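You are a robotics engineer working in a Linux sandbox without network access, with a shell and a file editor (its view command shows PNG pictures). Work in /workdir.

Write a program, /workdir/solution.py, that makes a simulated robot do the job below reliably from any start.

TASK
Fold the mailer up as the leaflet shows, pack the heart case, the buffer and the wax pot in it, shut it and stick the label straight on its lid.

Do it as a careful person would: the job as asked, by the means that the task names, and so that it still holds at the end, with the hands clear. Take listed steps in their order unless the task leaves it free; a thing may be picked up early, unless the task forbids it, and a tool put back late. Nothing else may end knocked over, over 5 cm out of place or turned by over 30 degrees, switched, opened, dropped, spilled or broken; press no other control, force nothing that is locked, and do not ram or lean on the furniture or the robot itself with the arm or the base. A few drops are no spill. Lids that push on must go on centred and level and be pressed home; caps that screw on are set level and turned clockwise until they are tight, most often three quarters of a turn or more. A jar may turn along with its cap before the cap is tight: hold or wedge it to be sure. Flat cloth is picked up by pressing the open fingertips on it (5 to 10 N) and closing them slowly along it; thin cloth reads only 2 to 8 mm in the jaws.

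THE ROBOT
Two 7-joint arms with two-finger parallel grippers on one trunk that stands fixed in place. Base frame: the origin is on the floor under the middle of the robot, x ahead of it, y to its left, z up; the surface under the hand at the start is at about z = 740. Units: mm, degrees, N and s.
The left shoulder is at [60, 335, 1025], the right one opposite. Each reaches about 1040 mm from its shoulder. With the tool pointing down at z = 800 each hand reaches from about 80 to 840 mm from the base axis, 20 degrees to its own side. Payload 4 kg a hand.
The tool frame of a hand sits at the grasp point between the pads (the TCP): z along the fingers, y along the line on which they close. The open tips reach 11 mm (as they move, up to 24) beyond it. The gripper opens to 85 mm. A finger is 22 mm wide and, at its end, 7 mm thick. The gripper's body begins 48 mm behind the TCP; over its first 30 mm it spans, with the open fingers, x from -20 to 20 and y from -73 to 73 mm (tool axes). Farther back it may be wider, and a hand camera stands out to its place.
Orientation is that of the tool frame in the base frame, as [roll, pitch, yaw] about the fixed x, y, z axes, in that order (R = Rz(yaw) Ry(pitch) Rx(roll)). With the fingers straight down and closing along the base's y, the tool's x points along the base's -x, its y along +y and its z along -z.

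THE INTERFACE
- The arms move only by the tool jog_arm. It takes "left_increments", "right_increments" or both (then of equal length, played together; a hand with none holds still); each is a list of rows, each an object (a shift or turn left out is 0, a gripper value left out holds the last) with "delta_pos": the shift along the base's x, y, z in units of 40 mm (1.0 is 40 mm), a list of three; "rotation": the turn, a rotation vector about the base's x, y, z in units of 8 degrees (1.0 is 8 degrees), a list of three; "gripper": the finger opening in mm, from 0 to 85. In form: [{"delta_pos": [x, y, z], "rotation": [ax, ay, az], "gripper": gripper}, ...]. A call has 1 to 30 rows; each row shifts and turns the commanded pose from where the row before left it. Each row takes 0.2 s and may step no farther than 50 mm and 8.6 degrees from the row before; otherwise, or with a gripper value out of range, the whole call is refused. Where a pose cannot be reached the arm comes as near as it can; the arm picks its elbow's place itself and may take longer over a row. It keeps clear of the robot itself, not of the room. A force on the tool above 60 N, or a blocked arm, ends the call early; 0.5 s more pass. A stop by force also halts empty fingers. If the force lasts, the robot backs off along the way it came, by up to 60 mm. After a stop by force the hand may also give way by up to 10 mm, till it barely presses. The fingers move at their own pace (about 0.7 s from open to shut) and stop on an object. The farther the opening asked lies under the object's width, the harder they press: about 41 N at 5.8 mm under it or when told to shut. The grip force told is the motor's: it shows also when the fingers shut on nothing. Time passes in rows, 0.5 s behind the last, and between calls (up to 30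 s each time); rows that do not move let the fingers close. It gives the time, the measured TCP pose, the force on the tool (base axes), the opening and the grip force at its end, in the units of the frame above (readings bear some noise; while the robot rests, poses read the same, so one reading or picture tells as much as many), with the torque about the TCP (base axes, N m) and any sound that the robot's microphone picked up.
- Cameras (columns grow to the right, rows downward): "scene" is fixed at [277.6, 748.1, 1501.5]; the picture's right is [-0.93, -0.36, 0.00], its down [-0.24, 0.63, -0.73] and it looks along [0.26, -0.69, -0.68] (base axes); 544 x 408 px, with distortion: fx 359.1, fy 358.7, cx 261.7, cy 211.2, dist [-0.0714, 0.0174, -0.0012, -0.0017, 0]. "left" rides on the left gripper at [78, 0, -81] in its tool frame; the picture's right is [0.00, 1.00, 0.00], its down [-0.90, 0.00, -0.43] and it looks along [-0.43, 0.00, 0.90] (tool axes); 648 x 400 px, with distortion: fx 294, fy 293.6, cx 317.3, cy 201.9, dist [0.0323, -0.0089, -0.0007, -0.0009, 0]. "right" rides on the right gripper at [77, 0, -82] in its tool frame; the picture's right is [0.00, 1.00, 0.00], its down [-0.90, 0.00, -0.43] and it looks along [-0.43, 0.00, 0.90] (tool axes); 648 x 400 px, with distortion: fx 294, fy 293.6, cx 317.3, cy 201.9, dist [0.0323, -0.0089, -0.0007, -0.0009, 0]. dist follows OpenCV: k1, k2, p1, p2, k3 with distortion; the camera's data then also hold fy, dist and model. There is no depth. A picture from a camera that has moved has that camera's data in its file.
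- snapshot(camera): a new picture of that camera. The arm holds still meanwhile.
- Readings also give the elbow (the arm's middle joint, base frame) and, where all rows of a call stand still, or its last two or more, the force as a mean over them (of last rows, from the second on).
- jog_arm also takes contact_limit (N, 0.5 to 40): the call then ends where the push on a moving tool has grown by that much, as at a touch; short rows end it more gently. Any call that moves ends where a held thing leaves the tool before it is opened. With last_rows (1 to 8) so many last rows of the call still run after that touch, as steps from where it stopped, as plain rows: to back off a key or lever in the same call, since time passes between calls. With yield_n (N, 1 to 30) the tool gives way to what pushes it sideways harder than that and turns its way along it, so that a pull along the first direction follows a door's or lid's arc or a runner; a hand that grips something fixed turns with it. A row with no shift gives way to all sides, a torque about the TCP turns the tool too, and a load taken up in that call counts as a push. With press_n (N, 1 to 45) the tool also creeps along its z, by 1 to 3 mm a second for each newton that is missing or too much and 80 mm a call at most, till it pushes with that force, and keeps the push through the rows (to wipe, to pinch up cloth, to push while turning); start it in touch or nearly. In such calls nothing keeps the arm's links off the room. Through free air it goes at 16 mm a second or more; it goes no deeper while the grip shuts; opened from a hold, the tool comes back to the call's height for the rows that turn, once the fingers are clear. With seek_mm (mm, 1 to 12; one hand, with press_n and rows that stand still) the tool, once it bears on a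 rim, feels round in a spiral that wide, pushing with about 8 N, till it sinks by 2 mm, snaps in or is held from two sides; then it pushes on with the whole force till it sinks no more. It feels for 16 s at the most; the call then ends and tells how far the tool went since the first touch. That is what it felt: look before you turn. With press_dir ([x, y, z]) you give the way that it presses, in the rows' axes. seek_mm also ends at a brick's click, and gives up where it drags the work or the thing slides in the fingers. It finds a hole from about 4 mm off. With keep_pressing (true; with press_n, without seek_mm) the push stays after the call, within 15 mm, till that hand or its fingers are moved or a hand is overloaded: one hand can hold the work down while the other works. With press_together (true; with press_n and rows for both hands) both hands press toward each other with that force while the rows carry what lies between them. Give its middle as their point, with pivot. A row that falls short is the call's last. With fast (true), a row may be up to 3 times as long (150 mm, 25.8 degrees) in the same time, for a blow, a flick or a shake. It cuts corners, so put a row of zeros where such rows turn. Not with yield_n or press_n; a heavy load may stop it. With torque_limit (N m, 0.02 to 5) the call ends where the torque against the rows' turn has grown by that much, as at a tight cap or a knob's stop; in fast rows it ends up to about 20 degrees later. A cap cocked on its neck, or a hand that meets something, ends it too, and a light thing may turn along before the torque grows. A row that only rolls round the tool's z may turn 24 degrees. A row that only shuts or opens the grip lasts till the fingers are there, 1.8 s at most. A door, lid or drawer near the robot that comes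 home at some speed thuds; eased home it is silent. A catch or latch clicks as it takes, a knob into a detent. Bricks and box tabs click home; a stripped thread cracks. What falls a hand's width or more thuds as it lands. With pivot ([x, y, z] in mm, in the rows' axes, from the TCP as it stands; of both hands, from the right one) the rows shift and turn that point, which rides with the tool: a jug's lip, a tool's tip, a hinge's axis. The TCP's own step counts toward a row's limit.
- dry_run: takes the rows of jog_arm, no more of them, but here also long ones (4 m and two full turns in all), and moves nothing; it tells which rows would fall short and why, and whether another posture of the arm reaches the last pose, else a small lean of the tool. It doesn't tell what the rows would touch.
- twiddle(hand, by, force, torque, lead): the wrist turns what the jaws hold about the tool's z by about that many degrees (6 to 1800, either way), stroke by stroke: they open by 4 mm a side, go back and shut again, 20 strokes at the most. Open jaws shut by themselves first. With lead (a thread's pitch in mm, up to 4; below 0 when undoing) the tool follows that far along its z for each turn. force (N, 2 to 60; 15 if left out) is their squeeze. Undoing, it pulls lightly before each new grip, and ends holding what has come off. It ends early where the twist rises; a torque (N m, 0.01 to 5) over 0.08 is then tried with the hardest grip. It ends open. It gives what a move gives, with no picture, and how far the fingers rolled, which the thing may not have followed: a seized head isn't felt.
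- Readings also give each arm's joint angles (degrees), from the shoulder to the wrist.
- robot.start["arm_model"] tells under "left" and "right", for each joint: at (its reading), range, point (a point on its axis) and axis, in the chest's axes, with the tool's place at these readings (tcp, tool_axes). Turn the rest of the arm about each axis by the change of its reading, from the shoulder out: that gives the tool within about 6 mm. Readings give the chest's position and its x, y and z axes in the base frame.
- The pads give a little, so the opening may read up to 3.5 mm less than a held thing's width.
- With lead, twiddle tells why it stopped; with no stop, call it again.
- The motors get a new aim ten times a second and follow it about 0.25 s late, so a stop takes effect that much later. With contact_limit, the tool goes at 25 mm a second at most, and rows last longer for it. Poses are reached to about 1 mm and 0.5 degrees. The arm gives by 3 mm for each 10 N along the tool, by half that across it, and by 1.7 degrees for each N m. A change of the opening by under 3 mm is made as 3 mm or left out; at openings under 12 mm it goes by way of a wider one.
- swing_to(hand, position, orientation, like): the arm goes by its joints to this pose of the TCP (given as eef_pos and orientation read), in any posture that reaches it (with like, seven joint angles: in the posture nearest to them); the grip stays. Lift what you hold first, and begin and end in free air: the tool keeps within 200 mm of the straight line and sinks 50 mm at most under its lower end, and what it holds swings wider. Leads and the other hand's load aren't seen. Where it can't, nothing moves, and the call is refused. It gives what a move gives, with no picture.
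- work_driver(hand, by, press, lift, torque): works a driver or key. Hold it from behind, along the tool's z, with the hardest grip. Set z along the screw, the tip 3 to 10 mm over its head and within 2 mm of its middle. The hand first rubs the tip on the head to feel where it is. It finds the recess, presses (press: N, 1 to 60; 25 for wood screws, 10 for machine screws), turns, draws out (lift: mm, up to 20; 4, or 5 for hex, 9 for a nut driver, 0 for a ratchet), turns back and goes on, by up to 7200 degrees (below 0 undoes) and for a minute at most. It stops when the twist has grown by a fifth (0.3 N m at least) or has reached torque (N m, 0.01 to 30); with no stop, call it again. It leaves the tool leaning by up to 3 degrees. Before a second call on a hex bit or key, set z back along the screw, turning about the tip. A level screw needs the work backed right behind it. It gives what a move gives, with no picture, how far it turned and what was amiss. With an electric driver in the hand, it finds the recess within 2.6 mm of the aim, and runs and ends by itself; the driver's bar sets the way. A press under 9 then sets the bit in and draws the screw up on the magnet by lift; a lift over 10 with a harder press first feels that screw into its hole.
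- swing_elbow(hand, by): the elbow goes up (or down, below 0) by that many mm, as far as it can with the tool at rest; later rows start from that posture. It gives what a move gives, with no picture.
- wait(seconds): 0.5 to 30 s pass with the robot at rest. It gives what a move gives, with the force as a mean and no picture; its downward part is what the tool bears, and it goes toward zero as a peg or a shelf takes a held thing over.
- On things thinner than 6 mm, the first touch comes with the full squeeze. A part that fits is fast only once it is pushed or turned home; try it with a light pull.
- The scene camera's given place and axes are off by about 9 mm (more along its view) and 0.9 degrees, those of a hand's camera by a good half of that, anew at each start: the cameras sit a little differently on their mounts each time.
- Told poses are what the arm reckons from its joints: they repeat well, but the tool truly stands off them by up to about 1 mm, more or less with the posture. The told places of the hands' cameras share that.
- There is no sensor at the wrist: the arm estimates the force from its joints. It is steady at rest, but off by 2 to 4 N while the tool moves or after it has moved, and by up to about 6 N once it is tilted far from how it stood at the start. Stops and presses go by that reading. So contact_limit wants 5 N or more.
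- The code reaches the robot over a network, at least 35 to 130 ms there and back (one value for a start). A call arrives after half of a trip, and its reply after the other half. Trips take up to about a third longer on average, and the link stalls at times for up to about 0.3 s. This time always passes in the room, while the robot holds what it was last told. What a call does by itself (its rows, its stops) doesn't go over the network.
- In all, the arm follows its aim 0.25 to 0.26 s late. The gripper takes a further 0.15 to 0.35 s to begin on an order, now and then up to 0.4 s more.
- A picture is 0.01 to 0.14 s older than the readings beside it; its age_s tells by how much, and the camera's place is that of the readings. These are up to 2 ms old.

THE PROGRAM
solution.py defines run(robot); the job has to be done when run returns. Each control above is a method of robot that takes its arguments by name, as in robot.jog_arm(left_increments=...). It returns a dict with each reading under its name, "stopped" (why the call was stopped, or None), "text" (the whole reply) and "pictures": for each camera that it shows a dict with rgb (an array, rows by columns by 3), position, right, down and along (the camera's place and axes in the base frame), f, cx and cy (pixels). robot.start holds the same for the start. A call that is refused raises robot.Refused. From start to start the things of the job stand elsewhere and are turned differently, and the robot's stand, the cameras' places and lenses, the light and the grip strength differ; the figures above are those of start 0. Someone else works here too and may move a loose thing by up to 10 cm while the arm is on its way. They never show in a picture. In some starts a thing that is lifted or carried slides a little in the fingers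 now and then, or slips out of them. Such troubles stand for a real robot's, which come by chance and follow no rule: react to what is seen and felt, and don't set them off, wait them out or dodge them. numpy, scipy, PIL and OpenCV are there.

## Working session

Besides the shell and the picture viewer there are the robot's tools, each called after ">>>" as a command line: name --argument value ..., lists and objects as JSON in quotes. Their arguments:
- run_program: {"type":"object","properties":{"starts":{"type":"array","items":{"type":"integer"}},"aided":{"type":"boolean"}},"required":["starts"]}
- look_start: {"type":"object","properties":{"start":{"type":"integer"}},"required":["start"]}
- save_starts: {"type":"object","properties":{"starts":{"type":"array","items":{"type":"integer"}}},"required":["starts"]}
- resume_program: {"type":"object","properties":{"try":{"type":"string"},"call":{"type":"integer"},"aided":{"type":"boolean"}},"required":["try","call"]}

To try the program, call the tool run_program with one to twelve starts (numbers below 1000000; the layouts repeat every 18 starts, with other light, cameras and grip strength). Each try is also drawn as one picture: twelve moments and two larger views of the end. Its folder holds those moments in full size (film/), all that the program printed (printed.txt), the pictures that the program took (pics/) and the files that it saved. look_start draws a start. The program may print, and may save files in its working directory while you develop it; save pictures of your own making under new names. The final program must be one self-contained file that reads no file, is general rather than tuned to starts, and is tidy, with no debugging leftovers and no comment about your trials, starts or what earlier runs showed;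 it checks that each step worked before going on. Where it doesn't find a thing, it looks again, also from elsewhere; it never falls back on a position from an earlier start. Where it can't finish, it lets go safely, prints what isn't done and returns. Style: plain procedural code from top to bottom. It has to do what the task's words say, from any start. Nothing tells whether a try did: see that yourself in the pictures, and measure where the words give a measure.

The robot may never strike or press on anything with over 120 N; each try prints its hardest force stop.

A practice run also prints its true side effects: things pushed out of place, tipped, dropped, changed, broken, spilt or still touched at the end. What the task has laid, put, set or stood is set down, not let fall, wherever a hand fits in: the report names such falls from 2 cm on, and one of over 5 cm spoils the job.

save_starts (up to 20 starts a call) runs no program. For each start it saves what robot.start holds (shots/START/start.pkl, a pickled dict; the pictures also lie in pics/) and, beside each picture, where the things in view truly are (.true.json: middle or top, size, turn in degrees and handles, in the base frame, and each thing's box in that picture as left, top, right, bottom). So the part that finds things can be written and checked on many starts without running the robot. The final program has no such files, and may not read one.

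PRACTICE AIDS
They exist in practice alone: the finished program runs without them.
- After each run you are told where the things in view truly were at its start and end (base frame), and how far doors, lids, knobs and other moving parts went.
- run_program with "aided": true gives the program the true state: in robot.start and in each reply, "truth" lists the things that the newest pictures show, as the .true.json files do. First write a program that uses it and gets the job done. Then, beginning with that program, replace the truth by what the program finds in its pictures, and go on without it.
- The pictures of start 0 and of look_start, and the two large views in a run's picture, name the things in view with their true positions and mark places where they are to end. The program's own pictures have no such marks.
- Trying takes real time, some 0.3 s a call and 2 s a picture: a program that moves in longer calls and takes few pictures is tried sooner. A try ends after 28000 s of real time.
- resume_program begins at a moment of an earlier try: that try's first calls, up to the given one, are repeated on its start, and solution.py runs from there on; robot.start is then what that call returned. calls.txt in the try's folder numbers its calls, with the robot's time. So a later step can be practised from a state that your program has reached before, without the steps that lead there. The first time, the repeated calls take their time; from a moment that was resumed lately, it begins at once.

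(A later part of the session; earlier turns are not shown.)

```bash
cd /workdir; cat dev/base.py
```

```text
def turned(pose,pivot,rot):
    p,r,g=pose; c=S['o']+S['R'].apply(pivot); q=S['R']*rot*S['R'].inv()
    return (c+q.apply(p-c),q*r,g)
def jaw(pose,g): return (pose[0],pose[1],g)
def rolled(pose,rho): return turned(pose,[0,-149*np.sign(rho),0],Rx(rho))
def front_wall():
    G=50; Y=G/2+3.5; V=0
    LR=lean(45,0,180)
    swing('left',at(45,120,200,lean(30,0,180)),[0,45,-15,90,10,50,-30])
    move(left=[at(45,45,110,LR),at(45,42,16,LR)],right=[at(-155,V,100,g=G),at(-155,V,12,g=G)])
    move(left=at(35,43,-12,LR),right=at(-152,V,0,Rz(-5),g=G),step=9); show('down')
    move(right=[at(-135,V+Y,0,Rz(-5),g=G,y=Y)],step=4)
    move(right=[at(-140,V-Y,0,Rz(-5)*Rx(10),g=G,y=-Y),at(-134,V-Y,0.3,Rz(5)*Rx(10),g=G,y=-Y)],turn=3); show('yaw')
    move(right=[at(u,V-Y,w,Rz(5)*Rx(10),g=G,y=-Y) for u,w in [(-131,14),(-120,30)]]+[at(u,V,w,g=G) for u,w in [(-100,48),(-70,58),(-48,56),(-30,47),(-17,33),(-14,27)]],step=14); show('lift')
    pause(7); show('held')
    move(right=[at(u,V,w,g=G+4) for u,w in [(-48,56),(-90,65)]],step=20); show('free')
HOLD=Rx(10)*Rz(-90)
def holder(rho=0): return rolled(at(-59,-30,42,HOLD),rho)
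def take_front(u=-62):
    move(right=[at(u,-40,100,HOLD,g=54),at(u,-30,44,HOLD,g=54)],step=35)
    move(right=holder(),hold=2); show('grip',1)
def drag(x,y,a):
    move(left=[shifted('left',[0,10,40]),at(90,200,110,lean(60,8,180))],right=[at(-85,-10,105,g=54)])
    take_front()
    set_frame(x,y,a,z=2); p2=holder(); set_frame(x,y,a)
    move(right=[p2,holder()],step=20,turn=5); show('dragged',1)
def backgrip(th,rho=0,g=0,out=0):
    p=at(114+out*sind(15),80+out*cosd(15),1.35,lean(90,15,180))
    return jaw(rolled(turned(p,[59,0,1.35],Ry(-th)),rho),g)
def back_wall():
    move(left=backgrip(0,17,36,95),right=holder(17),turn=5); show('rolled',1); snap('left')
    move(left=backgrip(0,17,36),step=30); grip('left',0); show('gripped',1)
    P=[(15,17),(30,16),(45,13),(60,9),(75,4),(90,0)]
    move(left=[backgrip(*p) for p in P],right=[holder(p[1]) for p in P],turn=6); show('up',1)
    move(left=shifted('left',[0,0,-4]))
    grip('right',44); move(right=backed('right',65)); show('R off')
def ear(s,e,th,roll,out=0,D=38):
    off=11*abs(cosd(th))+4.5*sind(th)+1.35+out
    return at(e*(59-D*sind(th)+off*cosd(th)),s*(95+D*cosd(th)+off*sind(th)),14,lean(50,0,roll,s))
def fold_ear(s,e,roll):
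    h='left' if s>0 else 'right'
    move(**{h:[at(e*100,s*185,40,lean(50,0,roll,s)),ear(s,e,0,roll,26)]})
    move(**{h:[ear(s,e,th,roll) for th in(10,30,50,70,90,110,130,145,160)]},step=14,hold=12); show('ear160')
    move(**{h:[ear(s,e,th,roll,3) for th in(130,100,70)]+[at(e*20,s*185,45,lean(50,0,roll,s))]},step=30); show('ear free')
def flap(s,A,B,l,g,D=42,u=-12,dv=0):
    gam=A+2*B; roll=180 if s>0 else 0; tilt=18*min(1,A/90)*(s>0)
    c=np.array([98,1.35])+75*np.array([cosd(A),sind(A)])+7*np.array([cosd(A+B),sind(A+B)])
    p=c+D*np.array([cosd(gam),sind(gam)])+5*np.array([sind(gam),-cosd(gam)])
    return at(u,s*(p[0]+dv),p[1],Ry(-tilt)*lean(l,0,roll,s),g=g,y=g/2+3.5)
def under(s,hold):
    h,o=HANDS[::s]; roll=180 if s>0 else 0
    move(**{h:[at(-12,s*285,45,lean(53,0,roll,s)),at(-12,s*280,16,lean(53,0,roll,s))],o:[hold,rolled(hold,-10) if s<0 else turned(hold,[0,-99.5,0],Rx(11.5))]}); show('rolled',1)
    move(**{h:at(-12,s*226,16,lean(53,0,roll,s))},step=30)
    move(**{h:flap(s,20,0,53,0),o:hold},turn=4); show('under')
def roll_over(s):
    h='left' if s>0 else 'right'
    go=lambda P,**k: move(**{h:[flap(s,*a) for a in P]},**k)
    go([(32,1,53,0),(45,2,52,0),(60,4,50,0),(75,6,45,0),(90,8,40,0)],step=20); show('A90',1)
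    go([(90,14,36,12),(90,20,32,24),(90,26,29,36),(90,32,26,48),(90,38,23,58),(90,45,20,62)],step=20); show('B45',1); mark('B45'+h)
    go([(90,51,18,59),(90,56,15,55),(90,62,12,49),(90,68,10,42)],step=20); show('B68')
    go([(90,74,8,34),(90,80,5,26),(90,85,2,18)],step=20); show('B85')
    go([(90,90,0,9.7)]); show('B90')
    grip(h,0); show('pinch',1)
def brief(tag,h='right'):
    r=S['r']; T=S['T']; A,B,C=[T[f'mailer {h} '+n]['now'] for n in('outer wall','wall top','inner wall')]
    extra=[l for l in r['text'].split('\n') if not l.startswith(('left','right','chest','time_s','stopped','stops so'))]
    v=98+75*cosd(A)+8*cosd(A+B)+76.6*cosd(A+B+C); w=1.35+75*sind(A)+8*sind(A+B)+76.6*sind(A+B+C)
    print(f"#{S['n']} {tag} {tip(h).round(1)} g{r[h+'_opening']} f{r[h+'_finger_force']} F{np.round(r[h+'_wrist_force'])} {A} {B} {C} tab {v:.1f} {w:.1f}",*extra)
def roll_over(s):
    h='left' if s>0 else 'right'
    go=lambda P,**k: move(**{h:[flap(s,*a) for a in P]},**k)
    go([(32,1,53,0),(45,2,52,0),(60,4,50,0),(75,6,45,0),(90,8,40,0)],step=20); show('A90',1)
    go([(90,14,36,12),(90,20,32,24),(90,26,29,36),(90,32,26,48),(90,38,23,58),(90,45,20,62)],step=20); show('B45',1); mark('B45'+h)
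    roll_down(s)
def roll_down(s):
    h='left' if s>0 else 'right'; R=Ry(-18)*Rz(180) if s>0 else Rz(0)
    go=lambda P,**k: move(**{h:[flap(s,*a) for a in P]},**k)
    go([(90,51,18,59),(90,56,15,55),(90,62,12,49),(90,68,10,42),(90,74,8,34),(90,80,5,26),(90,85,2,18)],step=20); brief('B85',h)
    move(**{h:at(-12,s*94.5,35,R,g=8)},hold=3); brief('pinch',h)
    move(**{h:at(-12,s*94.5,14,R,g=8)},step=4); brief('drag',h)
    move(**{h:at(-12,s*94.5,27,R,g=8)}); grip(h,20)
    move(**{h:[at(-12,s*94.5,95,R,g=20)]}); brief('up',h)
    move(**{h:at(0,s*94.5,88,R)},hold=2)
    move(**{h:at(0,s*94.5,66+3*(s>0),R)},step=4); brief('press',h)
    move(**{h:at(0,s*94.5,95,R)}); brief('off',h)
def left_side():
    hold=at(0,-94,45)
    move(right=[at(0,-94,95,g=26)],hold=1); move(right=jaw(hold,26)); grip('right',0); brief('hold')
    move(left=backgrip(90,0,0)); grip('left',36); move(left=backgrip(90,0,36,95)); show('L out',1); mark('Lout')
    move(left=[at(40,200,70,lean(70,0,300)),at(-20,195,60,lean(50,0,360))]); show('turned',1)
    fold_ear(1,-1,360); fold_ear(1,1,360); show('ears',1); mark('Lears')
    move(left=[at(0,230,80,lean(53,0,270)),at(-12,285,60,lean(53,0,180))]); show('turned',1)
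    under(1,hold); roll_over(1); mark('left')
def roll_down(s):
    h='left' if s>0 else 'right'
    go=lambda P,**k: move(**{h:[flap(s,*a) for a in P]},**k)
    go([(90,51,18,59),(90,56,15,55),(90,62,12,49),(90,68,10,42),(90,74,8,34),(90,80,5,26),(90,85,2,18)],step=20); brief('B85',h); mark('B85'+h)
    seat(s)
def seat(s):
    h='left' if s>0 else 'right'; R=Ry(-18)*Rz(180) if s>0 else Rz(0); w0=15.5 if s>0 else 5.5
    move(**{h:at(-12,s*94.5,35,R,g=6)},hold=3); brief('pinch',h)
    move(**{h:at(-12,s*94.5,w0-15,R,g=6)},step=5); brief('drag',h)
    grip(h,13); brief('pressed',h)
    move(**{h:at(-12,s*94.5,40,R,g=13)},step=20); brief('up',h)
def left_side():
    hold=at(-12,-94.5,40)
    grip('right',0); brief('hold')
    move(left=backgrip(90,0,0)); grip('left',36); move(left=backgrip(90,0,36,95)); show('L out',1); mark('Lout')
    move(left=[at(40,200,70,lean(70,0,300)),at(-20,195,60,lean(50,0,360))]); show('turned',1)
    fold_ear(1,-1,360); fold_ear(1,1,360); show('ears',1); mark('Lears')
    move(left=[at(0,230,80,lean(53,0,270)),at(-12,285,60,lean(53,0,180))]); show('turned',1)
    under(1,hold); roll_over(1); mark('left')
def left_side():
    grip('right',0); brief('hold')
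    move(left=backgrip(90,0,0)); grip('left',36); move(left=backgrip(90,0,36,95)); show('L out',1); mark('Lout')
    left_rest()
def left_rest():
    hold=at(-12,-94.5,40)
    move(left=[at(30,210,100,lean(65,0,180)),at(-20,210,90,lean(50,0,270)),at(-60,195,60,lean(50,0,360))]); show('turned',1)
    fold_ear(1,-1,360); show('ear',1); fold_ear(1,1,360); show('ears',1); mark('Lears')
    move(left=[at(0,230,90,lean(53,0,270)),at(-12,285,60,lean(53,0,180))]); show('turned',1)
    under(1,hold); roll_over(1); mark('left')
def roll_over(s):
    h='left' if s>0 else 'right'
    go=lambda P,**k: move(**{h:[flap(s,*a) for a in P]},**k)
    go([(32,1,53,0,44),(45,2,52,0,47),(60,4,50,0,50),(75,6,45,0,53),(90,8,40,0,56)],step=20); brief('A90',h); mark('A90'+h)
    go([(90,14,36,14,56),(90,20,32,28,56),(90,26,29,42,56),(90,32,26,56,55),(90,38,23,66,55),(90,45,20,72,54)],step=20); brief('B45',h)
    go([(90,51,18,69,54),(90,56,15,65,53),(90,62,12,58,53),(90,68,10,50,52)],step=20); brief('B68',h)
    go([(90,74,8,39,50)],step=20); brief('B74',h)
    go([(90,80,5,27,44)],step=20); brief('B80',h)
    go([(90,85,2,18,37)],step=20); brief('B85',h); mark('B85'+h)
    seat(s)
def seat(s):
    h='left' if s>0 else 'right'; R=Ry(-18)*Rz(180) if s>0 else Rz(0); w0=15.5 if s>0 else 5.5
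    move(**{h:[at(-12,s*94.5,44,R,g=6),at(-12,s*94.5,47,R,g=6)]},hold=2); brief('pinch',h)
    move(**{h:at(-12,s*94.5,w0-15,R,g=6)},step=5); brief('drag',h)
    grip(h,13); brief('pressed',h)
    move(**{h:at(-12,s*94.5,40,R,g=13)},step=20); brief('up',h)
def astride(s,l,g,w=72,under=0):
    R=Ry(-18*(s>0))*lean(l,0,180*(s>0),s)
    p,r,_=at(-12-11.7*(s>0),s*99.35,w,R,g=g,y=-g/2)
    return (p+r.apply([0,0,38]),r,max(6,g-under))
def roll_over(s):
    h='left' if s>0 else 'right'
    go=lambda P,**k: move(**{h:[flap(s,*a) for a in P]},**k)
    go([(32,1,53,0),(45,2,52,0),(60,4,50,0),(75,6,45,0),(90,8,40,0)],step=20); brief('A90',h); mark('A90'+h)
    go([(90,14,36,12),(90,20,32,24),(90,26,29,36),(90,32,26,48),(90,38,23,58),(90,45,20,62)],step=20); brief('B45',h); mark('B45'+h)
    roll_down(s)
def roll_down(s):
    h='left' if s>0 else 'right'
    go=lambda P,**k: move(**{h:[flap(s,*a) for a in P]},**k)
    go([(90,51,15,59),(90,56,9,55),(90,62,3,48)],step=20); brief('B62',h)
    move(**{h:[astride(s,-4,45,76),astride(s,-10,41,74),astride(s,-15,37)]}); brief('-15',h); mark('lean'+h)
    for l,g in[(-12,31),(-9,25),(-6,19),(-3,14),(0,9.7)]:
        move(**{h:astride(s,l,g,72,4)}); brief(f'l{l}',h)
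    seat(s)
def seat(s):
    h='left' if s>0 else 'right'; R=Ry(-18)*Rz(180) if s>0 else Rz(0); w0=15.5 if s>0 else 5.5
    move(**{h:at(-12,s*94.5,w0-15,R,g=6)},step=5); brief('drag',h)
    grip(h,13); brief('pressed',h)
    move(**{h:at(-12,s*94.5,40,R,g=13)},step=20); brief('up',h)
def corner(s,g=0,out=0):
    return at(59,s*(58+out*.707),173+out*.707,lean(45,0,90,s),g=g)
def wing(s,ph,out=0,D=45):
    off=11*abs(cosd(ph))+3*sind(ph)+1.35+out
    return at(59-D*sind(ph)+off*cosd(ph),s*(87+D*cosd(ph)+off*sind(ph)),136,lean(65,-12*ph/180,180*(s>0),s))
def fold_wing(s):
    h='left' if s>0 else 'right'
    move(**{h:[at(20,s*195,150,lean(65,0,180*(s>0),s)),at(90,s*190,140,lean(65,0,180*(s>0),s)),wing(s,0,12)]}); show('behind',1)
    move(**{h:[wing(s,a) for a in(10,30,50,70,90,110,130,145,160,170,178)]},step=14); show('wing',1)
    pause(4)
    move(**{h:[wing(s,a,4) for a in(150,120,90)]+[at(0,s*160,150,lean(65,0,180*(s>0),s))]},step=30); snap('scene'); show('free')
def wings():
    grip('right',24); move(left=jaw(S['left'],24))
    move(left=[backed('left',60),at(-20,150,140,lean(40,0,180))],right=[backed('right',60),at(-20,-150,200,lean(30,0,45,-1),g=30)])
    move(right=[corner(-1,30,90),corner(-1,30)]); grip('right',0); show('corner',1); mark('cornerR')
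    fold_wing(1); mark('wingL')
    move(left=[at(10,170,220,lean(55,0,135),g=30),corner(1,30,90),corner(1,30)]); grip('left',0); show('corner',1)
    grip('right',30); move(right=[corner(-1,30,90),at(10,-190,200,lean(55,0,45,-1))]); mark('cornerL')
    fold_wing(-1); mark('wings')
def lidpt(th,ps,x,side,out=0,v=0):
    a=th+ps; n=1.35+out
    return at(59-114*sind(th)-x*sind(a)+n*cosd(a)-11*side,v,76.35+114*cosd(th)+x*cosd(a)+n*sind(a),Rz(180))
def steady(w): return at(-15,-96,w,lean(35,0,0,-1),g=14,y=7)
def lidinfo(tag):
    r=S['r']; T=S['T']; extra=[l for l in r['text'].split('\n') if not l.startswith(('left','right','chest','time_s','stopped','stops so'))]
    print(f"#{S['n']} {tag} {tip('left').round(1)} F{np.round(r['left_wrist_force'])} R{np.round(r['right_wrist_force'])}",[(T['mailer '+n]['now'] if 'mailer '+n in S['seen'] else None) for n in('lid','tuck flap','left lid wing','right lid wing','front wall')],T['mailer']['centre'],T['mailer']['yaw'],*extra)
def shut():
    move(right=[steady(110),steady(82)]); move(right=steady(69),step=5); show('steady',1)
    grip('left',30); move(left=[corner(1,30,90),at(90,70,280,lean(15,0,135)),lidpt(0,0,100,-1,20),lidpt(0,0,28,-1,15)]); show('behind',1); mark('steady')
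    for P in([(10,2,28),(20,5,28),(30,8,26)],[(40,10,24),(50,12,22)],[(60,14,20),(70,14,20),(78,14,22)]):
        move(left=[lidpt(*p,-1) for p in P],step=18); lidinfo(str(P[-1]))
    mark('over')
    for p in[(84,18,46),(84,45,46),(78,70,46),(68,88,46),(58,100,46),(51,106,46),(50,114,46),(57,110,46),(63,106,46)]:
        move(left=lidpt(*p,1),step=12); lidinfo(str(p))
    move(left=[shifted('left',[-8,0,5]),shifted('left',[-8,0,70]),lidpt(62,0,-14,-1,15)]); lidinfo('free'); mark('tucked')
    for th in(70,80,88,91,94):
        move(left=lidpt(th,0,-14,-1),step=10); lidinfo(str(th))
    pause(2)
    move(left=shifted('left',[0,0,90])); lidinfo('off'); pause(5); snap('left'); lidinfo('wait'); mark('shut')
def shut():
    move(right=[steady(110),steady(82)]); move(right=steady(62),step=6); show('steady',1)
    grip('left',30); move(left=[corner(1,30,90),at(90,70,280,lean(15,0,135)),lidpt(0,0,100,-1,20),lidpt(0,0,28,-1,15)]); mark('steady')
    move(left=[lidpt(*p,-1) for p in[(10,2,28),(20,2,28),(30,2,26),(40,2,24),(50,2,24),(60,2,24),(70,2,28),(78,2,34)]],step=18); lidinfo('over')
    mark('over')
    for p in[(87,5,50),(87.5,28,50),(87,48,50),(85.5,60,50),(83,72,50),(75,82,50),(65,93,50),(57,101,50),(50,108,50),(49,115,50),(56,111,50),(61,107,50)]:
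        move(left=lidpt(*p,1),step=12); lidinfo(str(p))
    move(left=[shifted('left',[-8,0,5]),shifted('left',[-8,0,70]),lidpt(62,0,-14,-1,15)]); lidinfo('free'); mark('tucked')
    for th in(70,80,88,91,94):
        move(left=lidpt(th,0,-14,-1),step=10); lidinfo(str(th))
    pause(2)
    move(left=shifted('left',[0,0,90])); lidinfo('off'); pause(5); snap('left'); lidinfo('wait'); mark('shut')
np.set_printoptions(suppress=True)
def flapgrip(th,ps,g=0,out=0):
    p=at(59,22+out*sind(25),76.35+114+38+out*cosd(25),lean(25,0,90),g=g)
    return turned(turned(p,[59,0,190.35],Ry(-ps)),[59,0,76.35],Ry(-th))
def crease_flap():
    move(right=[steady(110),steady(82)]); move(right=steady(62),step=6)
    grip('left',24); move(left=[corner(1,24,50),flapgrip(0,0,24,40),flapgrip(0,0,24)]); grip('left',0); show('flap',1)
    move(left=[flapgrip(-a/8,a) for a in(16,32,48,64,80,96,112)],hold=6); show('creased',1)
    move(left=[flapgrip(-a/8,a) for a in(96,80,64)]); grip('left',24); move(left=flapgrip(-8,64,24,60)); show('let go',1)
    move(left=[at(-40,50,300,lean(10,0,135)),lidpt(0,60,50,-1,40)]); show('above',1); lidinfo('above'); mark('creased')
def shut():
    for p in[(0,62,60),(8,68,60),(16,74,60)]:
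        move(left=lidpt(*p,-1),step=12); lidinfo(str(p))
    for p in[(22,80,46),(30,88,48),(37,97,50),(43,106,50),(48,115,50),(56,111,50),(61,107,50)]:
        move(left=lidpt(*p,1),step=12); lidinfo(str(p))
    move(left=[shifted('left',[-8,0,5]),shifted('left',[-8,0,70]),lidpt(58,0,-14,-1,15)]); lidinfo('free'); mark('tucked')
    for th in(70,80,88,91,94):
        move(left=lidpt(th,0,-14,-1),step=10); lidinfo(str(th))
    pause(2)
    move(left=shifted('left',[0,0,90])); lidinfo('off'); pause(5); snap('left'); lidinfo('wait'); mark('shut')
def flapgrip(th,ps,g=0,out=0):
    p=at(59,10+out*sind(42),76.35+114+36+out*cosd(42),lean(42,0,90),g=g)
    return turned(turned(p,[59,0,190.35],Ry(-ps)),[59,0,76.35],Ry(-th))
def vee(th,ps,g=None,out=0,x=36):
    a=th+ps; n=1.35+out+7*max(0,cosd(a))
    u=59-114*sind(th)-x*sind(a)+n*cosd(a); w=76.35+114*cosd(th)+x*cosd(a)+n*sind(a)
    if g is None: g=59-(w-76.35)*np.tan(np.radians(th))+1.35/cosd(th)-u
    return at(u,0,w,Rz(90),g=g,y=g/2)
def crease_flap():
    move(right=[steady(110),steady(82)]); move(right=steady(62),step=6)
    grip('left',24); move(left=[corner(1,24,50),flapgrip(0,0,24,60),flapgrip(0,0,24)]); grip('left',0); show('flap',1)
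    move(left=[flapgrip(-a/20,a) for a in(16,32,48,64,80,90,100)],hold=4); show('creased',1)
    move(left=[flapgrip(-a/20,a) for a in(85,70,56)]); grip('left',24); move(left=flapgrip(-3,56,24,60)); show('let go',1)
    move(left=[at(0,50,290,lean(15,0,90),g=40),vee(0,55,44,30)]); show('above',1); lidinfo('above'); mark('creased')
def shut():
    for p in[(0,60,44),(5,75,44),(9,90,42),(14,100),(25,103),(37,107),(47,111)]:
        move(left=vee(*p),step=14); lidinfo(str(p))
    for a in(7,14,20):
        move(left=turned(vee(47,111),[59,0,76.35],Ry(-a))); lidinfo(str(a))
    grip('left',65); move(left=[backed('left',45),lidpt(55,0,-14,-1,20)]); lidinfo('free'); mark('tucked')
    for th in(70,80,88,91,94):
        move(left=lidpt(th,0,-14,-1),step=10); lidinfo(str(th))
    pause(2)
    move(left=shifted('left',[0,0,90])); lidinfo('off'); pause(5); snap('left'); lidinfo('wait'); mark('shut')
def onlid(th,r,g,l=0):
    return at(59-r*sind(th)+1.35*cosd(th),0,76.35+r*cosd(th)+1.35*sind(th),Ry(-l)*Rz(90),g=g,y=-g/2)
def shut():
    move(left=[vee(*p) for p in[(0,60,44),(5,75,44),(9,90,42),(14,100),(25,105),(37,111),(46,116)]],step=14); lidinfo('vee')
    move(left=[turned(vee(46,116),[59,0,76.35],Ry(-a)) for a in(7,14,20)]); lidinfo('in'); mark('in')
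    for p in[(68,74,48,15),(74,78,52,8),(80,82,52,0),(86,85,50),(90,85,50),(93,85,50),(96,85,50)]:
        move(left=onlid(*p),step=10); lidinfo(str(p))
    pause(3); lidinfo('held'); mark('held')
    move(left=shifted('left',[0,0,30]),step=10); lidinfo('off'); move(left=shifted('left',[0,0,90])); pause(5); snap('left'); lidinfo('wait'); mark('shut')
def labinfo(tag):
    r=S['r']; t=S['T']['label']; extra=[l for l in r['text'].split('\n') if not l.startswith(('left','right','chest','time_s','stopped','stops so'))]
    c=S['R'].inv().apply(np.array(t['centre'])-S['o'])
    print(f"#{S['n']} {tag} {tip('right').round(1)} g{r['right_opening']} F{np.round(S['R'].inv().apply(r['right_wrist_force']),1)}",('label' in S['seen']),c.round(0),t['size'],t['yaw'],t['tilt'],t.get('foot_top_z'),*extra)
def labgrip(a,u,w,az=0,g=0,r=13,v=34):
    """gripped tile at angle a, its hinge at (u,w)"""
    return at(u-r*cosd(a),v,w+r*sind(a),Ry(a)*Rz(az)*Ry(-90)*Rz(-90),g=g)
def fetch_label():
    t=S['T']['label']; set_frame(t['centre'][0],t['centre'][1],t['yaw']+90)
    move(right=[at(-110,34,190,Ry(-40)*Rz(-45),g=32),labgrip(28,-55,83,g=32)]); show('front',1)
    move(right=labgrip(28,-15.2,75,g=32),step=15); grip('right',0); labinfo('grip')
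    move(right=labgrip(68,-15.2,75),turn=6)
    move(right=[labgrip(68,15.1-30.3*cosd(b),75+30.3*sind(b)) for b in(15,30,45,60)]+[labgrip(68,15,130),labgrip(60,15,200)],step=8); labinfo('peeled')
def dab(u,v,l=30,az=25,deep=5,stay=False):
    R=lean(l,az,180)
    move(left=[at(u,v,88,R)]); move(left=at(u,v,79-deep,R),step=5,hold=1)
    print('   dab',u,v,tip('left').round(1),np.round(S['r']['left_wrist_force']),'gap %.0f/%.0f'%clearance(S['model'],S['r']),S['T']['mailer']['centre'])
    if not stay: move(left=at(u,v,88,R))
def dab(u,v,deep=4):
    R=lean(10,0,0,-1)
    move(right=[at(u,v,87,R)]); move(right=at(u,v,78-deep,R),step=5,hold=1)
    print('   dab',u,v,tip('right').round(1),np.round(S['r']['right_wrist_force']),'gap %.0f/%.0f'%clearance(S['model'],S['r']),S['T']['mailer']['centre'])
    move(right=at(u,v,87,R))
def lay_label():
    LH=lean(45,-10,180)
    move(left=at(10,80,100,LH),right=labgrip(55,23,150,v=14)); move(left=at(10,76,71,LH),step=6); show('hold',1)
    for u,w,a in[(23,132,55),(10,122,55),(-1,110,55),(-8,98,53),(-12,87,50),(-13.2,80,48),(-13.2,77.5,48)]:
        move(right=labgrip(a,u,w,v=14),step=8); labinfo(f'{u:.0f} {w:.0f}')
    snap('left'); mark('laid')
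    move(right=labgrip(48,-13.2,78,v=14,g=12,r=17)); labinfo('open'); snap('left')
    for r in(22,28,34,45,70):
        move(right=labgrip(48,-13.2,78,v=14,g=12,r=r),step=4); labinfo(f'out {r}'); snap('left')
    move(right=at(-20,-30,130,lean(10,0,0,-1),g=0)); snap('left'); labinfo('clear'); show('clear',1)
    for u,v in[(2,-20),(2,13),(32,13),(32,-20),(32,-53),(2,-53),(-28,13),(-28,-20),(-28,-53)]: dab(u,v)
    move(right=at(0,-20,190,g=85),left=at(10,150,150,LH)); snap('right'); snap('left'); labinfo('done')
def iteminfo(tag):
    out=f"#{S['n']} {tag} {tip('left').round(1)} g{S['r']['left_opening']} F{np.round(S['r']['left_wrist_force'])} box{S['T']['mailer']['centre']}{S['T']['mailer']['yaw']}"
    for n in('heart case','buffer','wax pot'):
        t=S['T'][n]
        if n in S['seen']: out+=f" {n[0]}{S['R'].inv().apply(np.array(t['centre'])-S['o']).round().astype(int).tolist()}{t['yaw']:.0f}/{t['tilt']}"
    print(out,*[l for l in S['r']['text'].split('\n') if not l.startswith(('left','right','chest','time_s','stopped','stops so'))])
def fetch(name,turn,width,tilt):
    box=S['o'],S['R']; t=S['T'][name]
    a=0 if turn is None else (t['yaw']+turn+30)%180-30
    set_frame(t['centre'][0],t['centre'][1],a)
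    move(left=[at(0,0,150,Ry(-tilt),g=85)]); snap('left')
    g=min(85,width+22)
    move(left=[at(0,0,30,Ry(-tilt),g=g),jaw(at(0,0,5+11*sind(tilt),Ry(-tilt),g=width),g)],step=25)
    grip('left',width-6); iteminfo('grip'); move(left=shifted('left',[0,0,130])); snap('left')
    S['o'],S['R']=box
def pack():
    grip('right',24); move(left=jaw(S['left'],24))
    move(left=[backed('left',70),at(-30,200,170,Rz(150),g=60)],right=[backed('right',70),at(-20,-250,200,lean(30,0,0,-1),g=0)])
    fetch('heart case',0,56,4)
    P=lambda v,w,g,u=3:at(u,v,w,Ry(-4),g=g)
    move(left=[jaw(P(90,135,56,-30),50),jaw(P(-20,110,56),50)]); snap('left'); move(left=jaw(P(-20,8,56),50),step=20); iteminfo('down'); mark('heart')
    grip('left',62); move(left=[P(-20,30,62),P(22,32,0)],hold=2); move(left=[P(22,8,0),P(-9,8,0)],step=8); iteminfo('pushed'); move(left=[P(-3,8,0),P(0,120,0,-10),P(150,150,60,-30)]); 
    fetch('wax pot',None,50,19)
    P=lambda v,w,g,u=27:at(u,v,w,Ry(-19),g=g)
    move(left=[jaw(P(190,135,50,-10),44),jaw(P(22,125,50,0),44),jaw(P(22,90,50,22),44)]); move(left=jaw(P(22,11.5,50),44),step=20); iteminfo('down')
    grip('left',56); move(left=[P(22,90,56,22),P(22,125,56,0),P(190,135,56,-10)]); iteminfo('pot')
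    fetch('buffer',90,70,0)
    P=lambda v,w,g,u=-23:at(u,v,w,Rx(11),g=g)
    move(left=[jaw(P(190,135,70),64),jaw(P(14,110,70),64)]); move(left=jaw(P(29,14.5,70),64),step=20); iteminfo('down')
    grip('left',76); iteminfo('open'); move(left=[P(25,35,76),P(10,130,76)],step=20); snap('left'); iteminfo('packed'); mark('packed')
def fetch(name,turn,width,tilt):
    t=S['T'][name]; u,v,_=S['R'].inv().apply(np.array(t['centre'])-S['o'])
    a=0 if turn is None else (t['yaw']+turn+30)%180-30
    R=S['R'].inv()*Rz(a)*Ry(-tilt); g=min(85,width+22)
    move(left=[at(-15,265,130,g=85),at(u,max(v,265),130,R,g=85),at(u,v,120,R,g=85)]); snap('left')
    move(left=[at(u,v,30,R,g=g),jaw(at(u,v,5+11*sind(tilt),R,g=width),g)],step=25)
    grip('left',width-6); iteminfo('grip')
    move(left=[jaw(at(*p,g=width),width-6) for p in[(u,v,40,R),(u,max(v,265),40,R),(-15,265,40,Ry(-tilt)),(-15,200,125,Ry(-tilt))]]); snap('left')
def pack():
    grip('right',24); move(left=jaw(S['left'],24))
    move(left=[backed('left',70),at(-30,200,170,Rz(150),g=60)],right=[backed('right',70),at(-20,-250,200,lean(30,0,0,-1),g=0)])
    fetch('heart case',0,56,6)
    P=lambda v,w,g,u=3:at(u,v,w,Ry(-6),g=g)
    move(left=[jaw(P(-20,105,56,-5),50),jaw(P(-20,80,56),50)]); move(left=jaw(P(-20,8.5,56),50),step=20); iteminfo('down'); mark('heart')
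    grip('left',62); move(left=[P(-20,30,62),P(22,32,0)],hold=2); move(left=[P(22,8,0),P(-6,8,0)],step=8); iteminfo('pushed'); move(left=[P(0,8,0),P(0,120,0,-10)]); 
    fetch('wax pot',None,50,19)
    P=lambda v,w,g,u=27:at(u,v,w,Ry(-19),g=g)
    move(left=[jaw(P(22,115,50,0),44),jaw(P(22,90,50,20),44)]); move(left=jaw(P(22,11.5,50),44),step=20); iteminfo('down')
    grip('left',56); move(left=[P(22,90,56,20),P(22,115,56,0)]); iteminfo('pot')
    fetch('buffer',90,70,0)
    P=lambda v,w,g,u=-23:at(u,v,w,Rx(11),g=g)
    move(left=[jaw(P(14,110,70),64)]); move(left=jaw(P(29,14.5,70),64),step=20); iteminfo('down')
    grip('left',76); iteminfo('open'); move(left=[P(25,35,76),P(10,130,76)],step=20); snap('left'); iteminfo('packed'); mark('packed')
```

```bash
cd /workdir; cat dev/kin.py; cat dev/geo.py; cat dev/cam.py
```

```text
import numpy as np
from scipy.spatial.transform import Rotation as Rot
def rotm(ax,a):
    K=np.array([[0,-ax[2],ax[1]],[ax[2],0,-ax[0]],[-ax[1],ax[0],0]]);return np.eye(3)+np.sin(a)*K+(1-np.cos(a))*K@K
def fk(m,q,chest=np.array([0,0,1025.])):
    R=np.eye(3);t=np.zeros(3);pts=[];axs=[]
    for a0,p,ax,a in zip(m['at'],m['point'],m['axis'],q):
        p=R@np.array(p)+t; ax=R@(np.array(ax)/np.linalg.norm(ax)); pts.append(p+chest);axs.append(ax)
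        r=rotm(ax,np.radians(a-a0)); R=r@R; t=r@(t-p)+p
    return np.array(pts),np.array(axs),R@np.array(m['tcp'])+t+chest,R@np.array(m['tool_axes']).T
def reach_(g): return np.sqrt(57**2-(g/2-6)**2)-32.7
def hand_spheres(g):
    """(x,y,z,r) in the tool frame"""
    t=reach_(g);s=[]
    for sg in(-1,1):
        for z in(4,12,20,28,36):
            for x in(-7,0,7): s.append((x,sg*(g/2+3.5),t-z,4))
            if z>4:
                for x in(-5,5): s.append((x,sg*(g/2+8),t-z,5))
        a=np.array([sg*(g/2+25),t-52]); b=np.array([sg*(55+8*g/85),-65-25*g/85]); c=np.array([sg*(g/2+10),t-45]); d=np.array([sg*13,-80])
        for f in np.linspace(0,1,5):
            for x in(-9,9):
                p=a+(b-a)*f; s.append((x,p[0],p[1],9))
                p=c+(d-c)*f; s.append((x*1.3,p[0],p[1],7))
    s+=[(0,y,-70,19) for y in(-15,15)]+[(0,y,-88,19) for y in(-23,0,23)]
    s+=[(0,0,-z,40) for z in(135,160,185,210,235,260,285)]+[(x,y,-112,10) for x,y in[(28,0),(-28,0),(20,20),(20,-20),(-20,20),(-20,-20),(0,28),(0,-28)]]
    s+=[(-48,y,-z,11) for y in(-10,10) for z in(96,115)]
    s+=[(84,0,-101,19),(62,0,-115,7),(48,0,-121,7)]+[(62,y,-158,19) for y in(-28,0,28)]
    return np.array(s,float)
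def arm_spheres(pts):
    s=[]
    for i,j,r in[(1,3,48),(3,5,44)]:
        for f in np.linspace(0,1,9): s.append((*(pts[i]+(pts[j]-pts[i])*f),r+(8 if f in(0,1) else 0)))
    return np.array(s)
def spheres(m,q,g,p=None,R=None):
    pts,_,p0,R0=fk(m,q)
    if p is None: p,R=p0,R0
    h=hand_spheres(g); h[:,:3]=h[:,:3]@R.T+p
    return h,arm_spheres(pts)
def gap(a,b):
    return (np.linalg.norm(a[:,None,:3]-b[None,:,:3],axis=2)-a[:,None,3]-b[None,:,3]).min()
def clearance(model,r):
    o={}
    for h in('left','right'):
        o[h]=spheres(model[h],r[h+'_joint angles'],r[h+'_opening'],np.array(r[h+'_eef_pos']),Rot.from_euler('xyz',r[h+'_orientation'],degrees=True).as_matrix())
    L,R=o['left'],o['right']
    return gap(L[0],R[0]),min(gap(L[1],R[1]),gap(L[0],R[1]),gap(L[1],R[0]))
import sys; sys.path.insert(0,'/workdir/dev')
from kin import *
import cv2
exec(open('/workdir/dev/lib2.py').read())
def mirror(P): return [(u,-v) for u,v in P]
def sym(P): return P+mirror(P)[::-1]
PAN={'floor':(None,None,sym([(-59,98),(59,98)])),
 'front':('floor',((-59,0),(0,1)),sym([(-59,94.5),(-134,94.5)])),
 'back':('floor',((59,0),(0,-1)),sym([(59,94.5),(134,94.5)])),
 'lid':('back',((134,0),(0,-1)),sym([(134,87),(248,87)])),
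 'flap':('lid',((248,0),(0,-1)),sym([(248,81),(305,81),(317,69)]))}
for s,n in((1,'L'),(-1,'R')):
    m=(lambda P:P) if s>0 else mirror
    PAN['fe'+n]=('front',((0,95*s),(s,0)),m([(-61,95),(-61,149),(-120,149),(-130,139),(-130,95)]))
    PAN['be'+n]=('back',((0,95*s),(s,0)),m([(61,95),(61,149),(120,149),(130,139),(130,95)]))
    PAN['wing'+n]=('lid',((0,87*s),(s,0)),m([(140,87),(148,112),(165,136),(187,151),(220,151),(242,87)]))
    PAN['out'+n]=('floor',((0,98*s),(s,0)),m([(-59,98),(59,98),(59,173),(-59,173)]))
    PAN['top'+n]=('out'+n,((0,173*s),(s,0)),m([(-57,173),(57,173),(57,180),(-57,180)]))
    PAN['in'+n]=('top'+n,((0,180*s),(s,0)),m([(-55,180),(55,180),(52,250),(-52,250)]))
def place(name,P,A):
    P=np.c_[P,np.full(len(P),1.35)]
    while PAN[name][0]:
        (p,ax)=PAN[name][1]; p=np.array([*p,1.35])
        P=Rot.from_rotvec(np.array([*ax,0.])*A.get(name,0),degrees=True).apply(P-p)+p
        name=PAN[name][0]
    return P
def fill(poly,d=4):
    poly=np.array(poly,np.float32); lo,hi=poly.min(0),poly.max(0)
    G=np.array([(u,v) for u in np.arange(lo[0],hi[0],d) for v in np.arange(lo[1],hi[1],d)])
    G=G[[cv2.pointPolygonTest(poly,(float(u),float(v)),False)>=0 for u,v in G]]
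    E=np.vstack([np.linspace(a,b,int(np.linalg.norm(b-a)/2)+2) for a,b in zip(poly,np.roll(poly,1,0))])
    return np.vstack([G,E])
PTS={n:fill(PAN[n][2]) for n in PAN}
def hs(pose):
    p,r,g=pose; h=hand_spheres(g); h[:,:3]=r.apply(h[:,:3])+p; return h
def check(tag,pose,A,other=None,hand='left',frame=None):
    """gaps of fingertips (t) and of the rest of the hand to each panel"""
    h=hs(pose); loc=hand_spheres(pose[2]); tipmask=loc[:,2]>reach(pose[2])-14
    s=f'{tag}:'
    for n in PAN:
        P=S['R'].apply(place(n,PTS[n],A))+S['o']
        d=(np.linalg.norm(h[:,None,:3]-P[None],axis=2).min(1)-h[:,3]-1.35)
        a,b=d[tipmask].min(),d[~tipmask].min()
        if min(a,b)<7:
            k=np.where(~tipmask)[0][d[~tipmask].argmin()]
            s+=f' {n} t{a:.0f}/{b:.0f}'+(f'@{(loc[k,:3]*[1,1,-1]+[0,0,reach(pose[2])]).round().astype(int).tolist()}'.replace(' ','') if b<4 else '')
    low=(h[~tipmask,2]-h[~tipmask,3]).min()-740
    w=pose[0]-pose[1].apply([0,0,310]); sh=np.array([60,335 if hand=='left' else -335,1025])
    s+=f' | low {low:.0f} wrist {np.linalg.norm(w-sh):.0f}'
    if other is not None: s+=f' other {gap(h,hs(other)):.0f}'
    print(s)
import pickle
ARM=pickle.load(open('/workdir/shots/0/start.pkl','rb'))['arm_model']
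LO=np.array([r[0] for r in ARM['left']['range']]); HI=np.array([r[1] for r in ARM['left']['range']])
def ik(hand,pose,q,pref=None,it=60):
    q=np.array(q,float); p1,r1=pose[0],pose[1]
    for i in range(it):
        pts,axs,p,R=fk(ARM[hand],q)
        e=np.r_[(p1-p)/300,(r1*Rot.from_matrix(R).inv()).as_rotvec()]
        J=np.vstack([np.cross(axs,p-pts).T/300,axs.T])
        W=np.where((q>=HI-1e-6)|(q<=LO+1e-6),0.05,1.0)
        Jw=J*W; Ji=(Jw.T@np.linalg.inv(Jw@Jw.T+1e-4*np.eye(6)))*W[:,None]
        dq=Ji@e
        if pref is not None and i<it-8: dq+=(np.eye(7)-Ji@J)@np.radians(np.array(pref)-q)*0.2
        dq*=min(1,0.3/(abs(dq).max()+1e-9)); q=np.clip(q+np.degrees(dq),LO,HI)
        if pref is None and np.linalg.norm(e)<1e-4: break
    return q,np.linalg.norm(e[:3])*300+np.degrees(np.linalg.norm(e[3:])),pts[3]
def follow(hand,poses,q,pref=None,tags=None):
    for k,P in enumerate(poses):
        q,e,el=ik(hand,P,q,pref)
        print(tags[k] if tags else k,np.round(q).astype(int).tolist(),'elbow',np.round(el).astype(int).tolist(),'ERR %.0f'%e if e>0.5 else '')
    return q
import pickle,numpy as np,cv2,json
def load(path):
    c=json.load(open(path[:-4]+'.json'))
    for k in ['position','right','down','along','dist']: c[k]=np.array(c[k],float)
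    c['rgb']=cv2.imread(path)[...,::-1].copy()
    return c
def proj(c,P):
    d=P-c['position']; z=d@c['along']; x=d@c['right']/z; y=d@c['down']/z
    k1,k2,p1,p2,k3=c['dist']; r2=x*x+y*y; s=1+k1*r2+k2*r2*r2+k3*r2**3
    return np.stack([c['f']*(x*s+2*p1*x*y+p2*(r2+2*x*x))+c['cx'],c['fy']*(y*s+p1*(r2+2*y*y)+2*p2*x*y)+c['cy']],-1)
def ortho(c,cen,ang,z,ur,vr,s):
    a=np.radians(ang);U=np.array([np.cos(a),np.sin(a),0]);V=np.array([-np.sin(a),np.cos(a),0])
    v,u=np.meshgrid(np.arange(vr[1],vr[0],-s),np.arange(ur[1],ur[0],-s))
    P=np.array([cen[0],cen[1],z])+u[...,None]*U+v[...,None]*V
    uv=proj(c,P).astype(np.float32)
    return cv2.remap(c['rgb'],uv[...,0],uv[...,1],cv2.INTER_CUBIC)
def grid(im,ur,vr,s,step=50):
    im=im.copy()
    for u in range(-500,500,step):
        y=int(round((ur[1]-u)/s)); 
        for v in range(-500,500,step):
            x=int(round((vr[1]-v)/s)); cv2.drawMarker(im,(x,y),(255,0,0),cv2.MARKER_CROSS,7)
        cv2.putText(im,str(u),(2,y),0,0.4,(255,255,0))
    for v in range(-500,500,step):
        cv2.putText(im,str(v),(int((vr[1]-v)/s),12),0,0.4,(255,255,0))
    return im
```

```bash
cd /workdir; cat dev/mk.py dev/pr.sh dev/mont.py dev/layouts.py; cat dev/g9.py; python dev/layouts.py; ls runs | tail -3; ls shots/0 shots/0/pics; cat shots/0/pics/*scene.true.json | head -c 3000
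```

```text
# mk.py body.py [markfile]  -> solution.py
import sys,pickle,json
model=pickle.load(open('/workdir/shots/0/start.pkl','rb'))['arm_model']
cmd=json.load(open(sys.argv[2])) if len(sys.argv)>2 else None
open('/workdir/solution.py','w').write(open('/workdir/dev/kin.py').read()+f'MODEL={model!r}\nCMD={cmd!r}\n'+open('/workdir/dev/lib2.py').read()+open(sys.argv[1]).read())
grep -v '^left\|^right\|^chest\|^time' $(sh /workdir/dev/last.sh)/printed.txt | cut -c1-200 | sed -n "${1:-1},${2:-200}p"
import sys,glob
from PIL import Image, ImageDraw
# usage: mont.py out cols scale files...
out,cols,scale=sys.argv[1],int(sys.argv[2]),float(sys.argv[3])
fs=sys.argv[4:]
ims=[]
for f in fs:
    im=Image.open(f).convert('RGB')
    if f.endswith('left.png') or f.endswith('right.png'): im=im.rotate(180)
    im=im.resize((int(im.size[0]*scale),int(im.size[1]*scale)),Image.LANCZOS)
    ImageDraw.Draw(im).text((3,3),f.split('/')[-1],fill=(255,255,0))
    ims.append(im)
w=max(i.size[0] for i in ims);h=max(i.size[1] for i in ims)
M=Image.new('RGB',(w*cols,h*((len(ims)+cols-1)//cols)))
for i,im in enumerate(ims): M.paste(im,((i%cols)*w,(i//cols)*h))
M.save(out)
import json,glob,numpy as np,cv2
def things(s):
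    T={}
    for f in glob.glob(f'/workdir/shots/{s}/pics/*.true.json'):
        d=json.load(open(f))
        for t in (d if isinstance(d,list) else d['things']): T[t['name']]=t
    return T
half=[(-134,0),(-134,94.5),(-130,95),(-130,140),(-120,149),(-61,149),(-59,98),(-59,173),(-55,180),(-52,252),(52,252),(55,180),(59,173),(59,98),(61,149),(120,149),(130,140),(130,95),(134,87),(140,87),(160,130),(187,151),(220,151),(242,87),(248,81),(317,75),(317,0)]
BL=np.array(half+[(u,-v) for u,v in half[::-1]])
def rot(a): a=np.radians(a); return np.array([[np.cos(a),-np.sin(a)],[np.sin(a),np.cos(a)]])
if __name__=='__main__':
    ims=[]
    for s in range(18):
        T=things(s); im=np.full((240,380,3),255,np.uint8)
        px=lambda P:np.int32(np.c_[(620-P[:,1])/3.2,(1000-P[:,0])/3.2])
        for x in range(300,1000,100): cv2.line(im,*map(tuple,px(np.array([[x,620],[x,-600]])).tolist()),(225,225,225))
        for y in range(-500,700,100): cv2.line(im,*map(tuple,px(np.array([[250,y],[1000,y]])).tolist()),(225,225,225) if y else (150,150,150))
        m=T['mailer']; cv2.fillPoly(im,[px(BL@rot(m['yaw']+90).T+m['centre'][:2])],(150,140,30))
        line=f"{s:2d} M{m['centre'][:2]} {m['yaw']+90}"
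        for n,c in[('heart case',(0,0,255)),('buffer',(30,70,130)),('wax pot',(0,200,230)),('label',(180,180,180))]:
            if n not in T: line+=f' {n}?'; continue
            t=T[n]; q=np.array([[-1,-1],[1,-1],[1,1],[-1,1]])*np.array(t['size'][:2])/2
            if n=='label': cv2.fillPoly(im,[px((np.array([[-1,-1],[1,-1],[1,1],[-1,1]])*[60,60]+[0,37])@rot(t['yaw']).T+t['centre'][:2])],(90,20,20))
            cv2.fillPoly(im,[px(q@rot(t['yaw']).T+t['centre'][:2])],c)
            line+=f" {n[:3]}{[int(v) for v in t['centre'][:2]]}{t['yaw']:.0f}"
        print(line)
        cv2.putText(im,str(s),(5,20),0,0.7,(0,0,0),2); cv2.rectangle(im,(0,0),(379,239),(0,0,0)); ims.append(im)
    ims+=[ims[0]*0]*2
    cv2.imwrite('/tmp/a.png',np.vstack([np.hstack(ims[i:i+4]) for i in range(0,20,4)]))
exec(open('/workdir/dev/geo.py').read())
exec(open('/workdir/dev/base.py').read())
set_frame(490,-20,0)
A=dict(front=90,back=90,feL=90,feR=90,beL=90,beR=90,outL=90,outR=90,topL=90,topR=90,inL=90,inR=90)
check('heart',at(3,-20,8,Ry(-4),g=62),A)
check('push0',at(3,22,8,Ry(-4),g=0),A)
check('push1',at(3,-9,8,Ry(-4),g=0),A)
check('pot',at(27,22,10,Ry(-18),g=56),A)
check('pot',at(27,22,10,Ry(-20),g=56),A)
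check('buf',at(-23,30,14,Rx(10),g=76),A)
check('buf',at(-23,30,15,Rx(12),g=76),A)
# label press with left while right holds
A['lid']=90;A['flap']=90;A['wingL']=100;A['wingR']=100
R=labgrip(48,-13.2,78,v=14,g=12)
for l,az in[(45,-10),(45,-30),(50,-40),(55,-30),(60,-30),(45,-60)]:
    print(l,az,[round(gap(hs(at(32,13,78,lean(l,az,r))),hs(R))) for r in(180,90,270)])
 0 M[517.0, -25.0] -16.0 hea[440, 416]170 buf[646, 325]115 wax[730, 192]25 lab[691, -386]-65
 1 M[547.0, -30.0] -9.0 hea[464, 273]14 buf[754, 204]-91 wax[427, 454]60 lab[622, -314]-59
 2 M[528.0, -87.0] -35.0 hea[661, 343]-104 buf[494, 338]61 wax[576, 238]-113 lab[596, -393]-104
 3 M[551.0, -88.0] -8.0 hea[825, 155]106 buf[592, 339]-6 wax[721, 196]-19 lab[655, -420]-69
 4 M[432.0, 4.0] -2.0 hea[497, 365]126 buf[780, 267]25 wax[618, 237]114 lab[661, -321]-90
 5 M[488.0, 28.0] 22.0 hea[530, 355]-172 buf[654, 406]-48 wax[362, 319]-11 lab[629, -342]-52
 6 M[562.0, -5.0] -8.0 hea[581, 424]111 buf[695, 470]170 wax[479, 242]52 lab[740, -332]-60
 7 M[548.0, -105.0] 19.0 hea[576, 351]-28 buf[800, 144]-54 wax[762, 273]-68 lab[677, -445]-103
 8 M[560.0, -95.0] 10.0 hea[574, 363]50 buf[732, 261]-151 wax[448, 279]-90 lab[744, -374]-116
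 9 M[501.0, -23.0] -11.0 hea[708, 351]-68 buf[448, 313]167 wax[599, 272]-38 lab[613, -332]-104
10 M[537.0, -95.0] -8.0 hea[672, 281]-176 buf[710, 83]-168 wax[555, 263]35 lab[731, -433]-106
11 M[575.0, 139.0] 4.0 hea[710, 449]-174 buf[457, 309]-162 wax[548, 467]55 lab[782, -228]-116
12 M[462.0, 100.0] -25.0 hea[490, 559]96 buf[626, 394]-102 wax[709, 294]-2 lab[567, -284]-74
13 M[501.0, 104.0] -13.0 hea[423, 348]77 buf[671, 303]166 wax[589, 429]-111 lab[558, -302]-62
14 M[467.0, 4.0] -34.0 hea[407, 350]-125 buf[324, 171]-177 wax[527, 344]81 lab[370, -426]-90
15 M[562.0, -40.0] 1.0 hea[664, 262]109 buf[498, 335]53 wax[674, 163]108 lab[736, -353]-81
16 M[539.0, -30.0] 17.0 hea[522, 350]-141 buf[605, 214]3 wax[664, 337]-120 lab[701, -362]-79
17 M[481.0, 145.0] -20.0 hea[584, 468]149 buf[711, 368]37 wax[467, 424]-141 lab[668, -149]-114
064_start0
065_start0
066_start0
shots/0:
pics
start.pkl

shots/0/pics:
000_left.json
000_left.png
000_left.true.json
000_right.json
000_right.png
000_right.true.json
000_scene.json
000_scene.png
000_scene.true.json
{"time_s": 0.0, "things": [{"name": "mailer", "centre": [517.0, -25.0, 741.0], "size": [196.0, 118.0, 3.0], "yaw": -106.0, "tilt": 0, "foot_top_z": [740.0, 743.0], "box": [246, 186, 313, 238]}, {"name": "heart case", "centre": [440.0, 416.0, 748.0], "size": [90.0, 56.0, 16.0], "yaw": 170.0, "tilt": 0, "foot_top_z": [740.0, 756.0], "box": [227, 325, 275, 368]}, {"name": "mailer inside", "top": [520.0, -26.0, 743.0], "size": [152.0, 91.0], "yaw": -106.0}, {"name": "buffer", "centre": [646.0, 325.0, 748.0], "size": [70.0, 40.0, 16.0], "yaw": 115.0, "tilt": 0, "foot_top_z": [740.0, 756.0], "box": [178, 274, 197, 302]}, {"name": "wax pot", "centre": [730.0, 192.0, 748.0], "size": [50.0, 50.0, 17.0], "yaw": 25.0, "tilt": 0, "foot_top_z": [740.0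, 757.0], "box": [174, 233, 193, 249]}, {"name": "label", "centre": [691.0, -386.0, 815.0], "size": [100.0, 91.0, 0.0], "yaw": -65.0, "tilt": 0, "foot_top_z": [814.0, 816.0], "box": [253, 116, 269, 130]}, {"name": "mailer right outer wall", "centre": [478.0, -155.0, 741.0], "moves": "turns", "axis": [-0.96, 0.28, 0.0], "pivot": [489.0, -119.0, 741.0], "now": -0.0, "shut_open": [90.0, 0.0], "box": [282, 176, 325, 201]}, {"name": "mailer right wall top", "centre": [467.0, -194.0, 741.0], "moves": "turns", "axis": [-0.96, 0.28, 0.0], "pivot": [468.0, -191.0, 741.0], "now": 0.0, "shut_open": [90.0, 0.0], "box": [296, 175, 325, 187]}, {"name": "mailer right back ear", "centre": [573.0, -168.0, 741.0], "handles": [[564.0, -187.0, 741.0]], "moves": "turns", "axis": [-0.96, 0.28, 0.0], "pivot": [583.0, -143.0, 741.0], "now": 0.0, "shut_open": [90.0, 0.0], "box": [264, 172, 284, 186]}, {"name": "mailer right inner wall", "centre": [455.0, -233.0, 741.0], "handles": [[447.0, -261.0, 741.0]], "moves": "turns", "axis": [-0.96, 0.28, 0.0], "pivot": [466.0, -198.0, 741.0], "now": 0.0, "shut_open": [90.0, 0.0], "box": [296, 164, 335, 186]}, {"name": "mailer right front ear", "centre": [391.0, -114.0, 741.0], "handles": [[389.0, -135.0, 741.0]], "moves": "turns", "axis": [-0.96, 0.28, 0.0], "pivot": [396.0, -88.0, 741.0], "now": -0.0, "shut_open": [90.0, 0.0], "box": [313, 192, 336, 210]}, {"name": "mailer back wall", "centre": [609.0, -52.0, 741.0], "moves": "turns", "axis": [-0.28, -0.96, 0.0], "pivot": [573.0, -42.0, 741.0], "now": -0.0, "shut_open": [90.0, 0.0], "box": [227, 178, 281, 220]}, {"name": "mailer right lid wing", "centre": [667.0, -189.0, 741.0], "handles": [[669.0, -221.0, 741.0]], "moves": "turns", "axis": [-0.96, 0.28, 0.0], "pivot": [674.0, -162.0, 741.0], "now": 0.0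, "shut_open": [90.0, 0.0], "box": [238, 161, 264, 179]}, {"name": "mailer left front ear", "centre": [460.0, 119.0, 741.0], "handles": [[469.0, 137.0, 741.0]], "moves": "turns", "axis": [0.96, -0.28, 0.0], "pivot": [450.0, 94.0, 741.0], "now": -0.0, "shut_open": [90.0, 0.0], "box": [269, 237, 299, 259]}, {"name": "mailer front wall", "centre": [424.0, 2.0, 741.0], "moves": "turns", "axis": [0.28, 0.96, 0.0], "pivot": [460.0, -8.0, 741.0], "now": 
```

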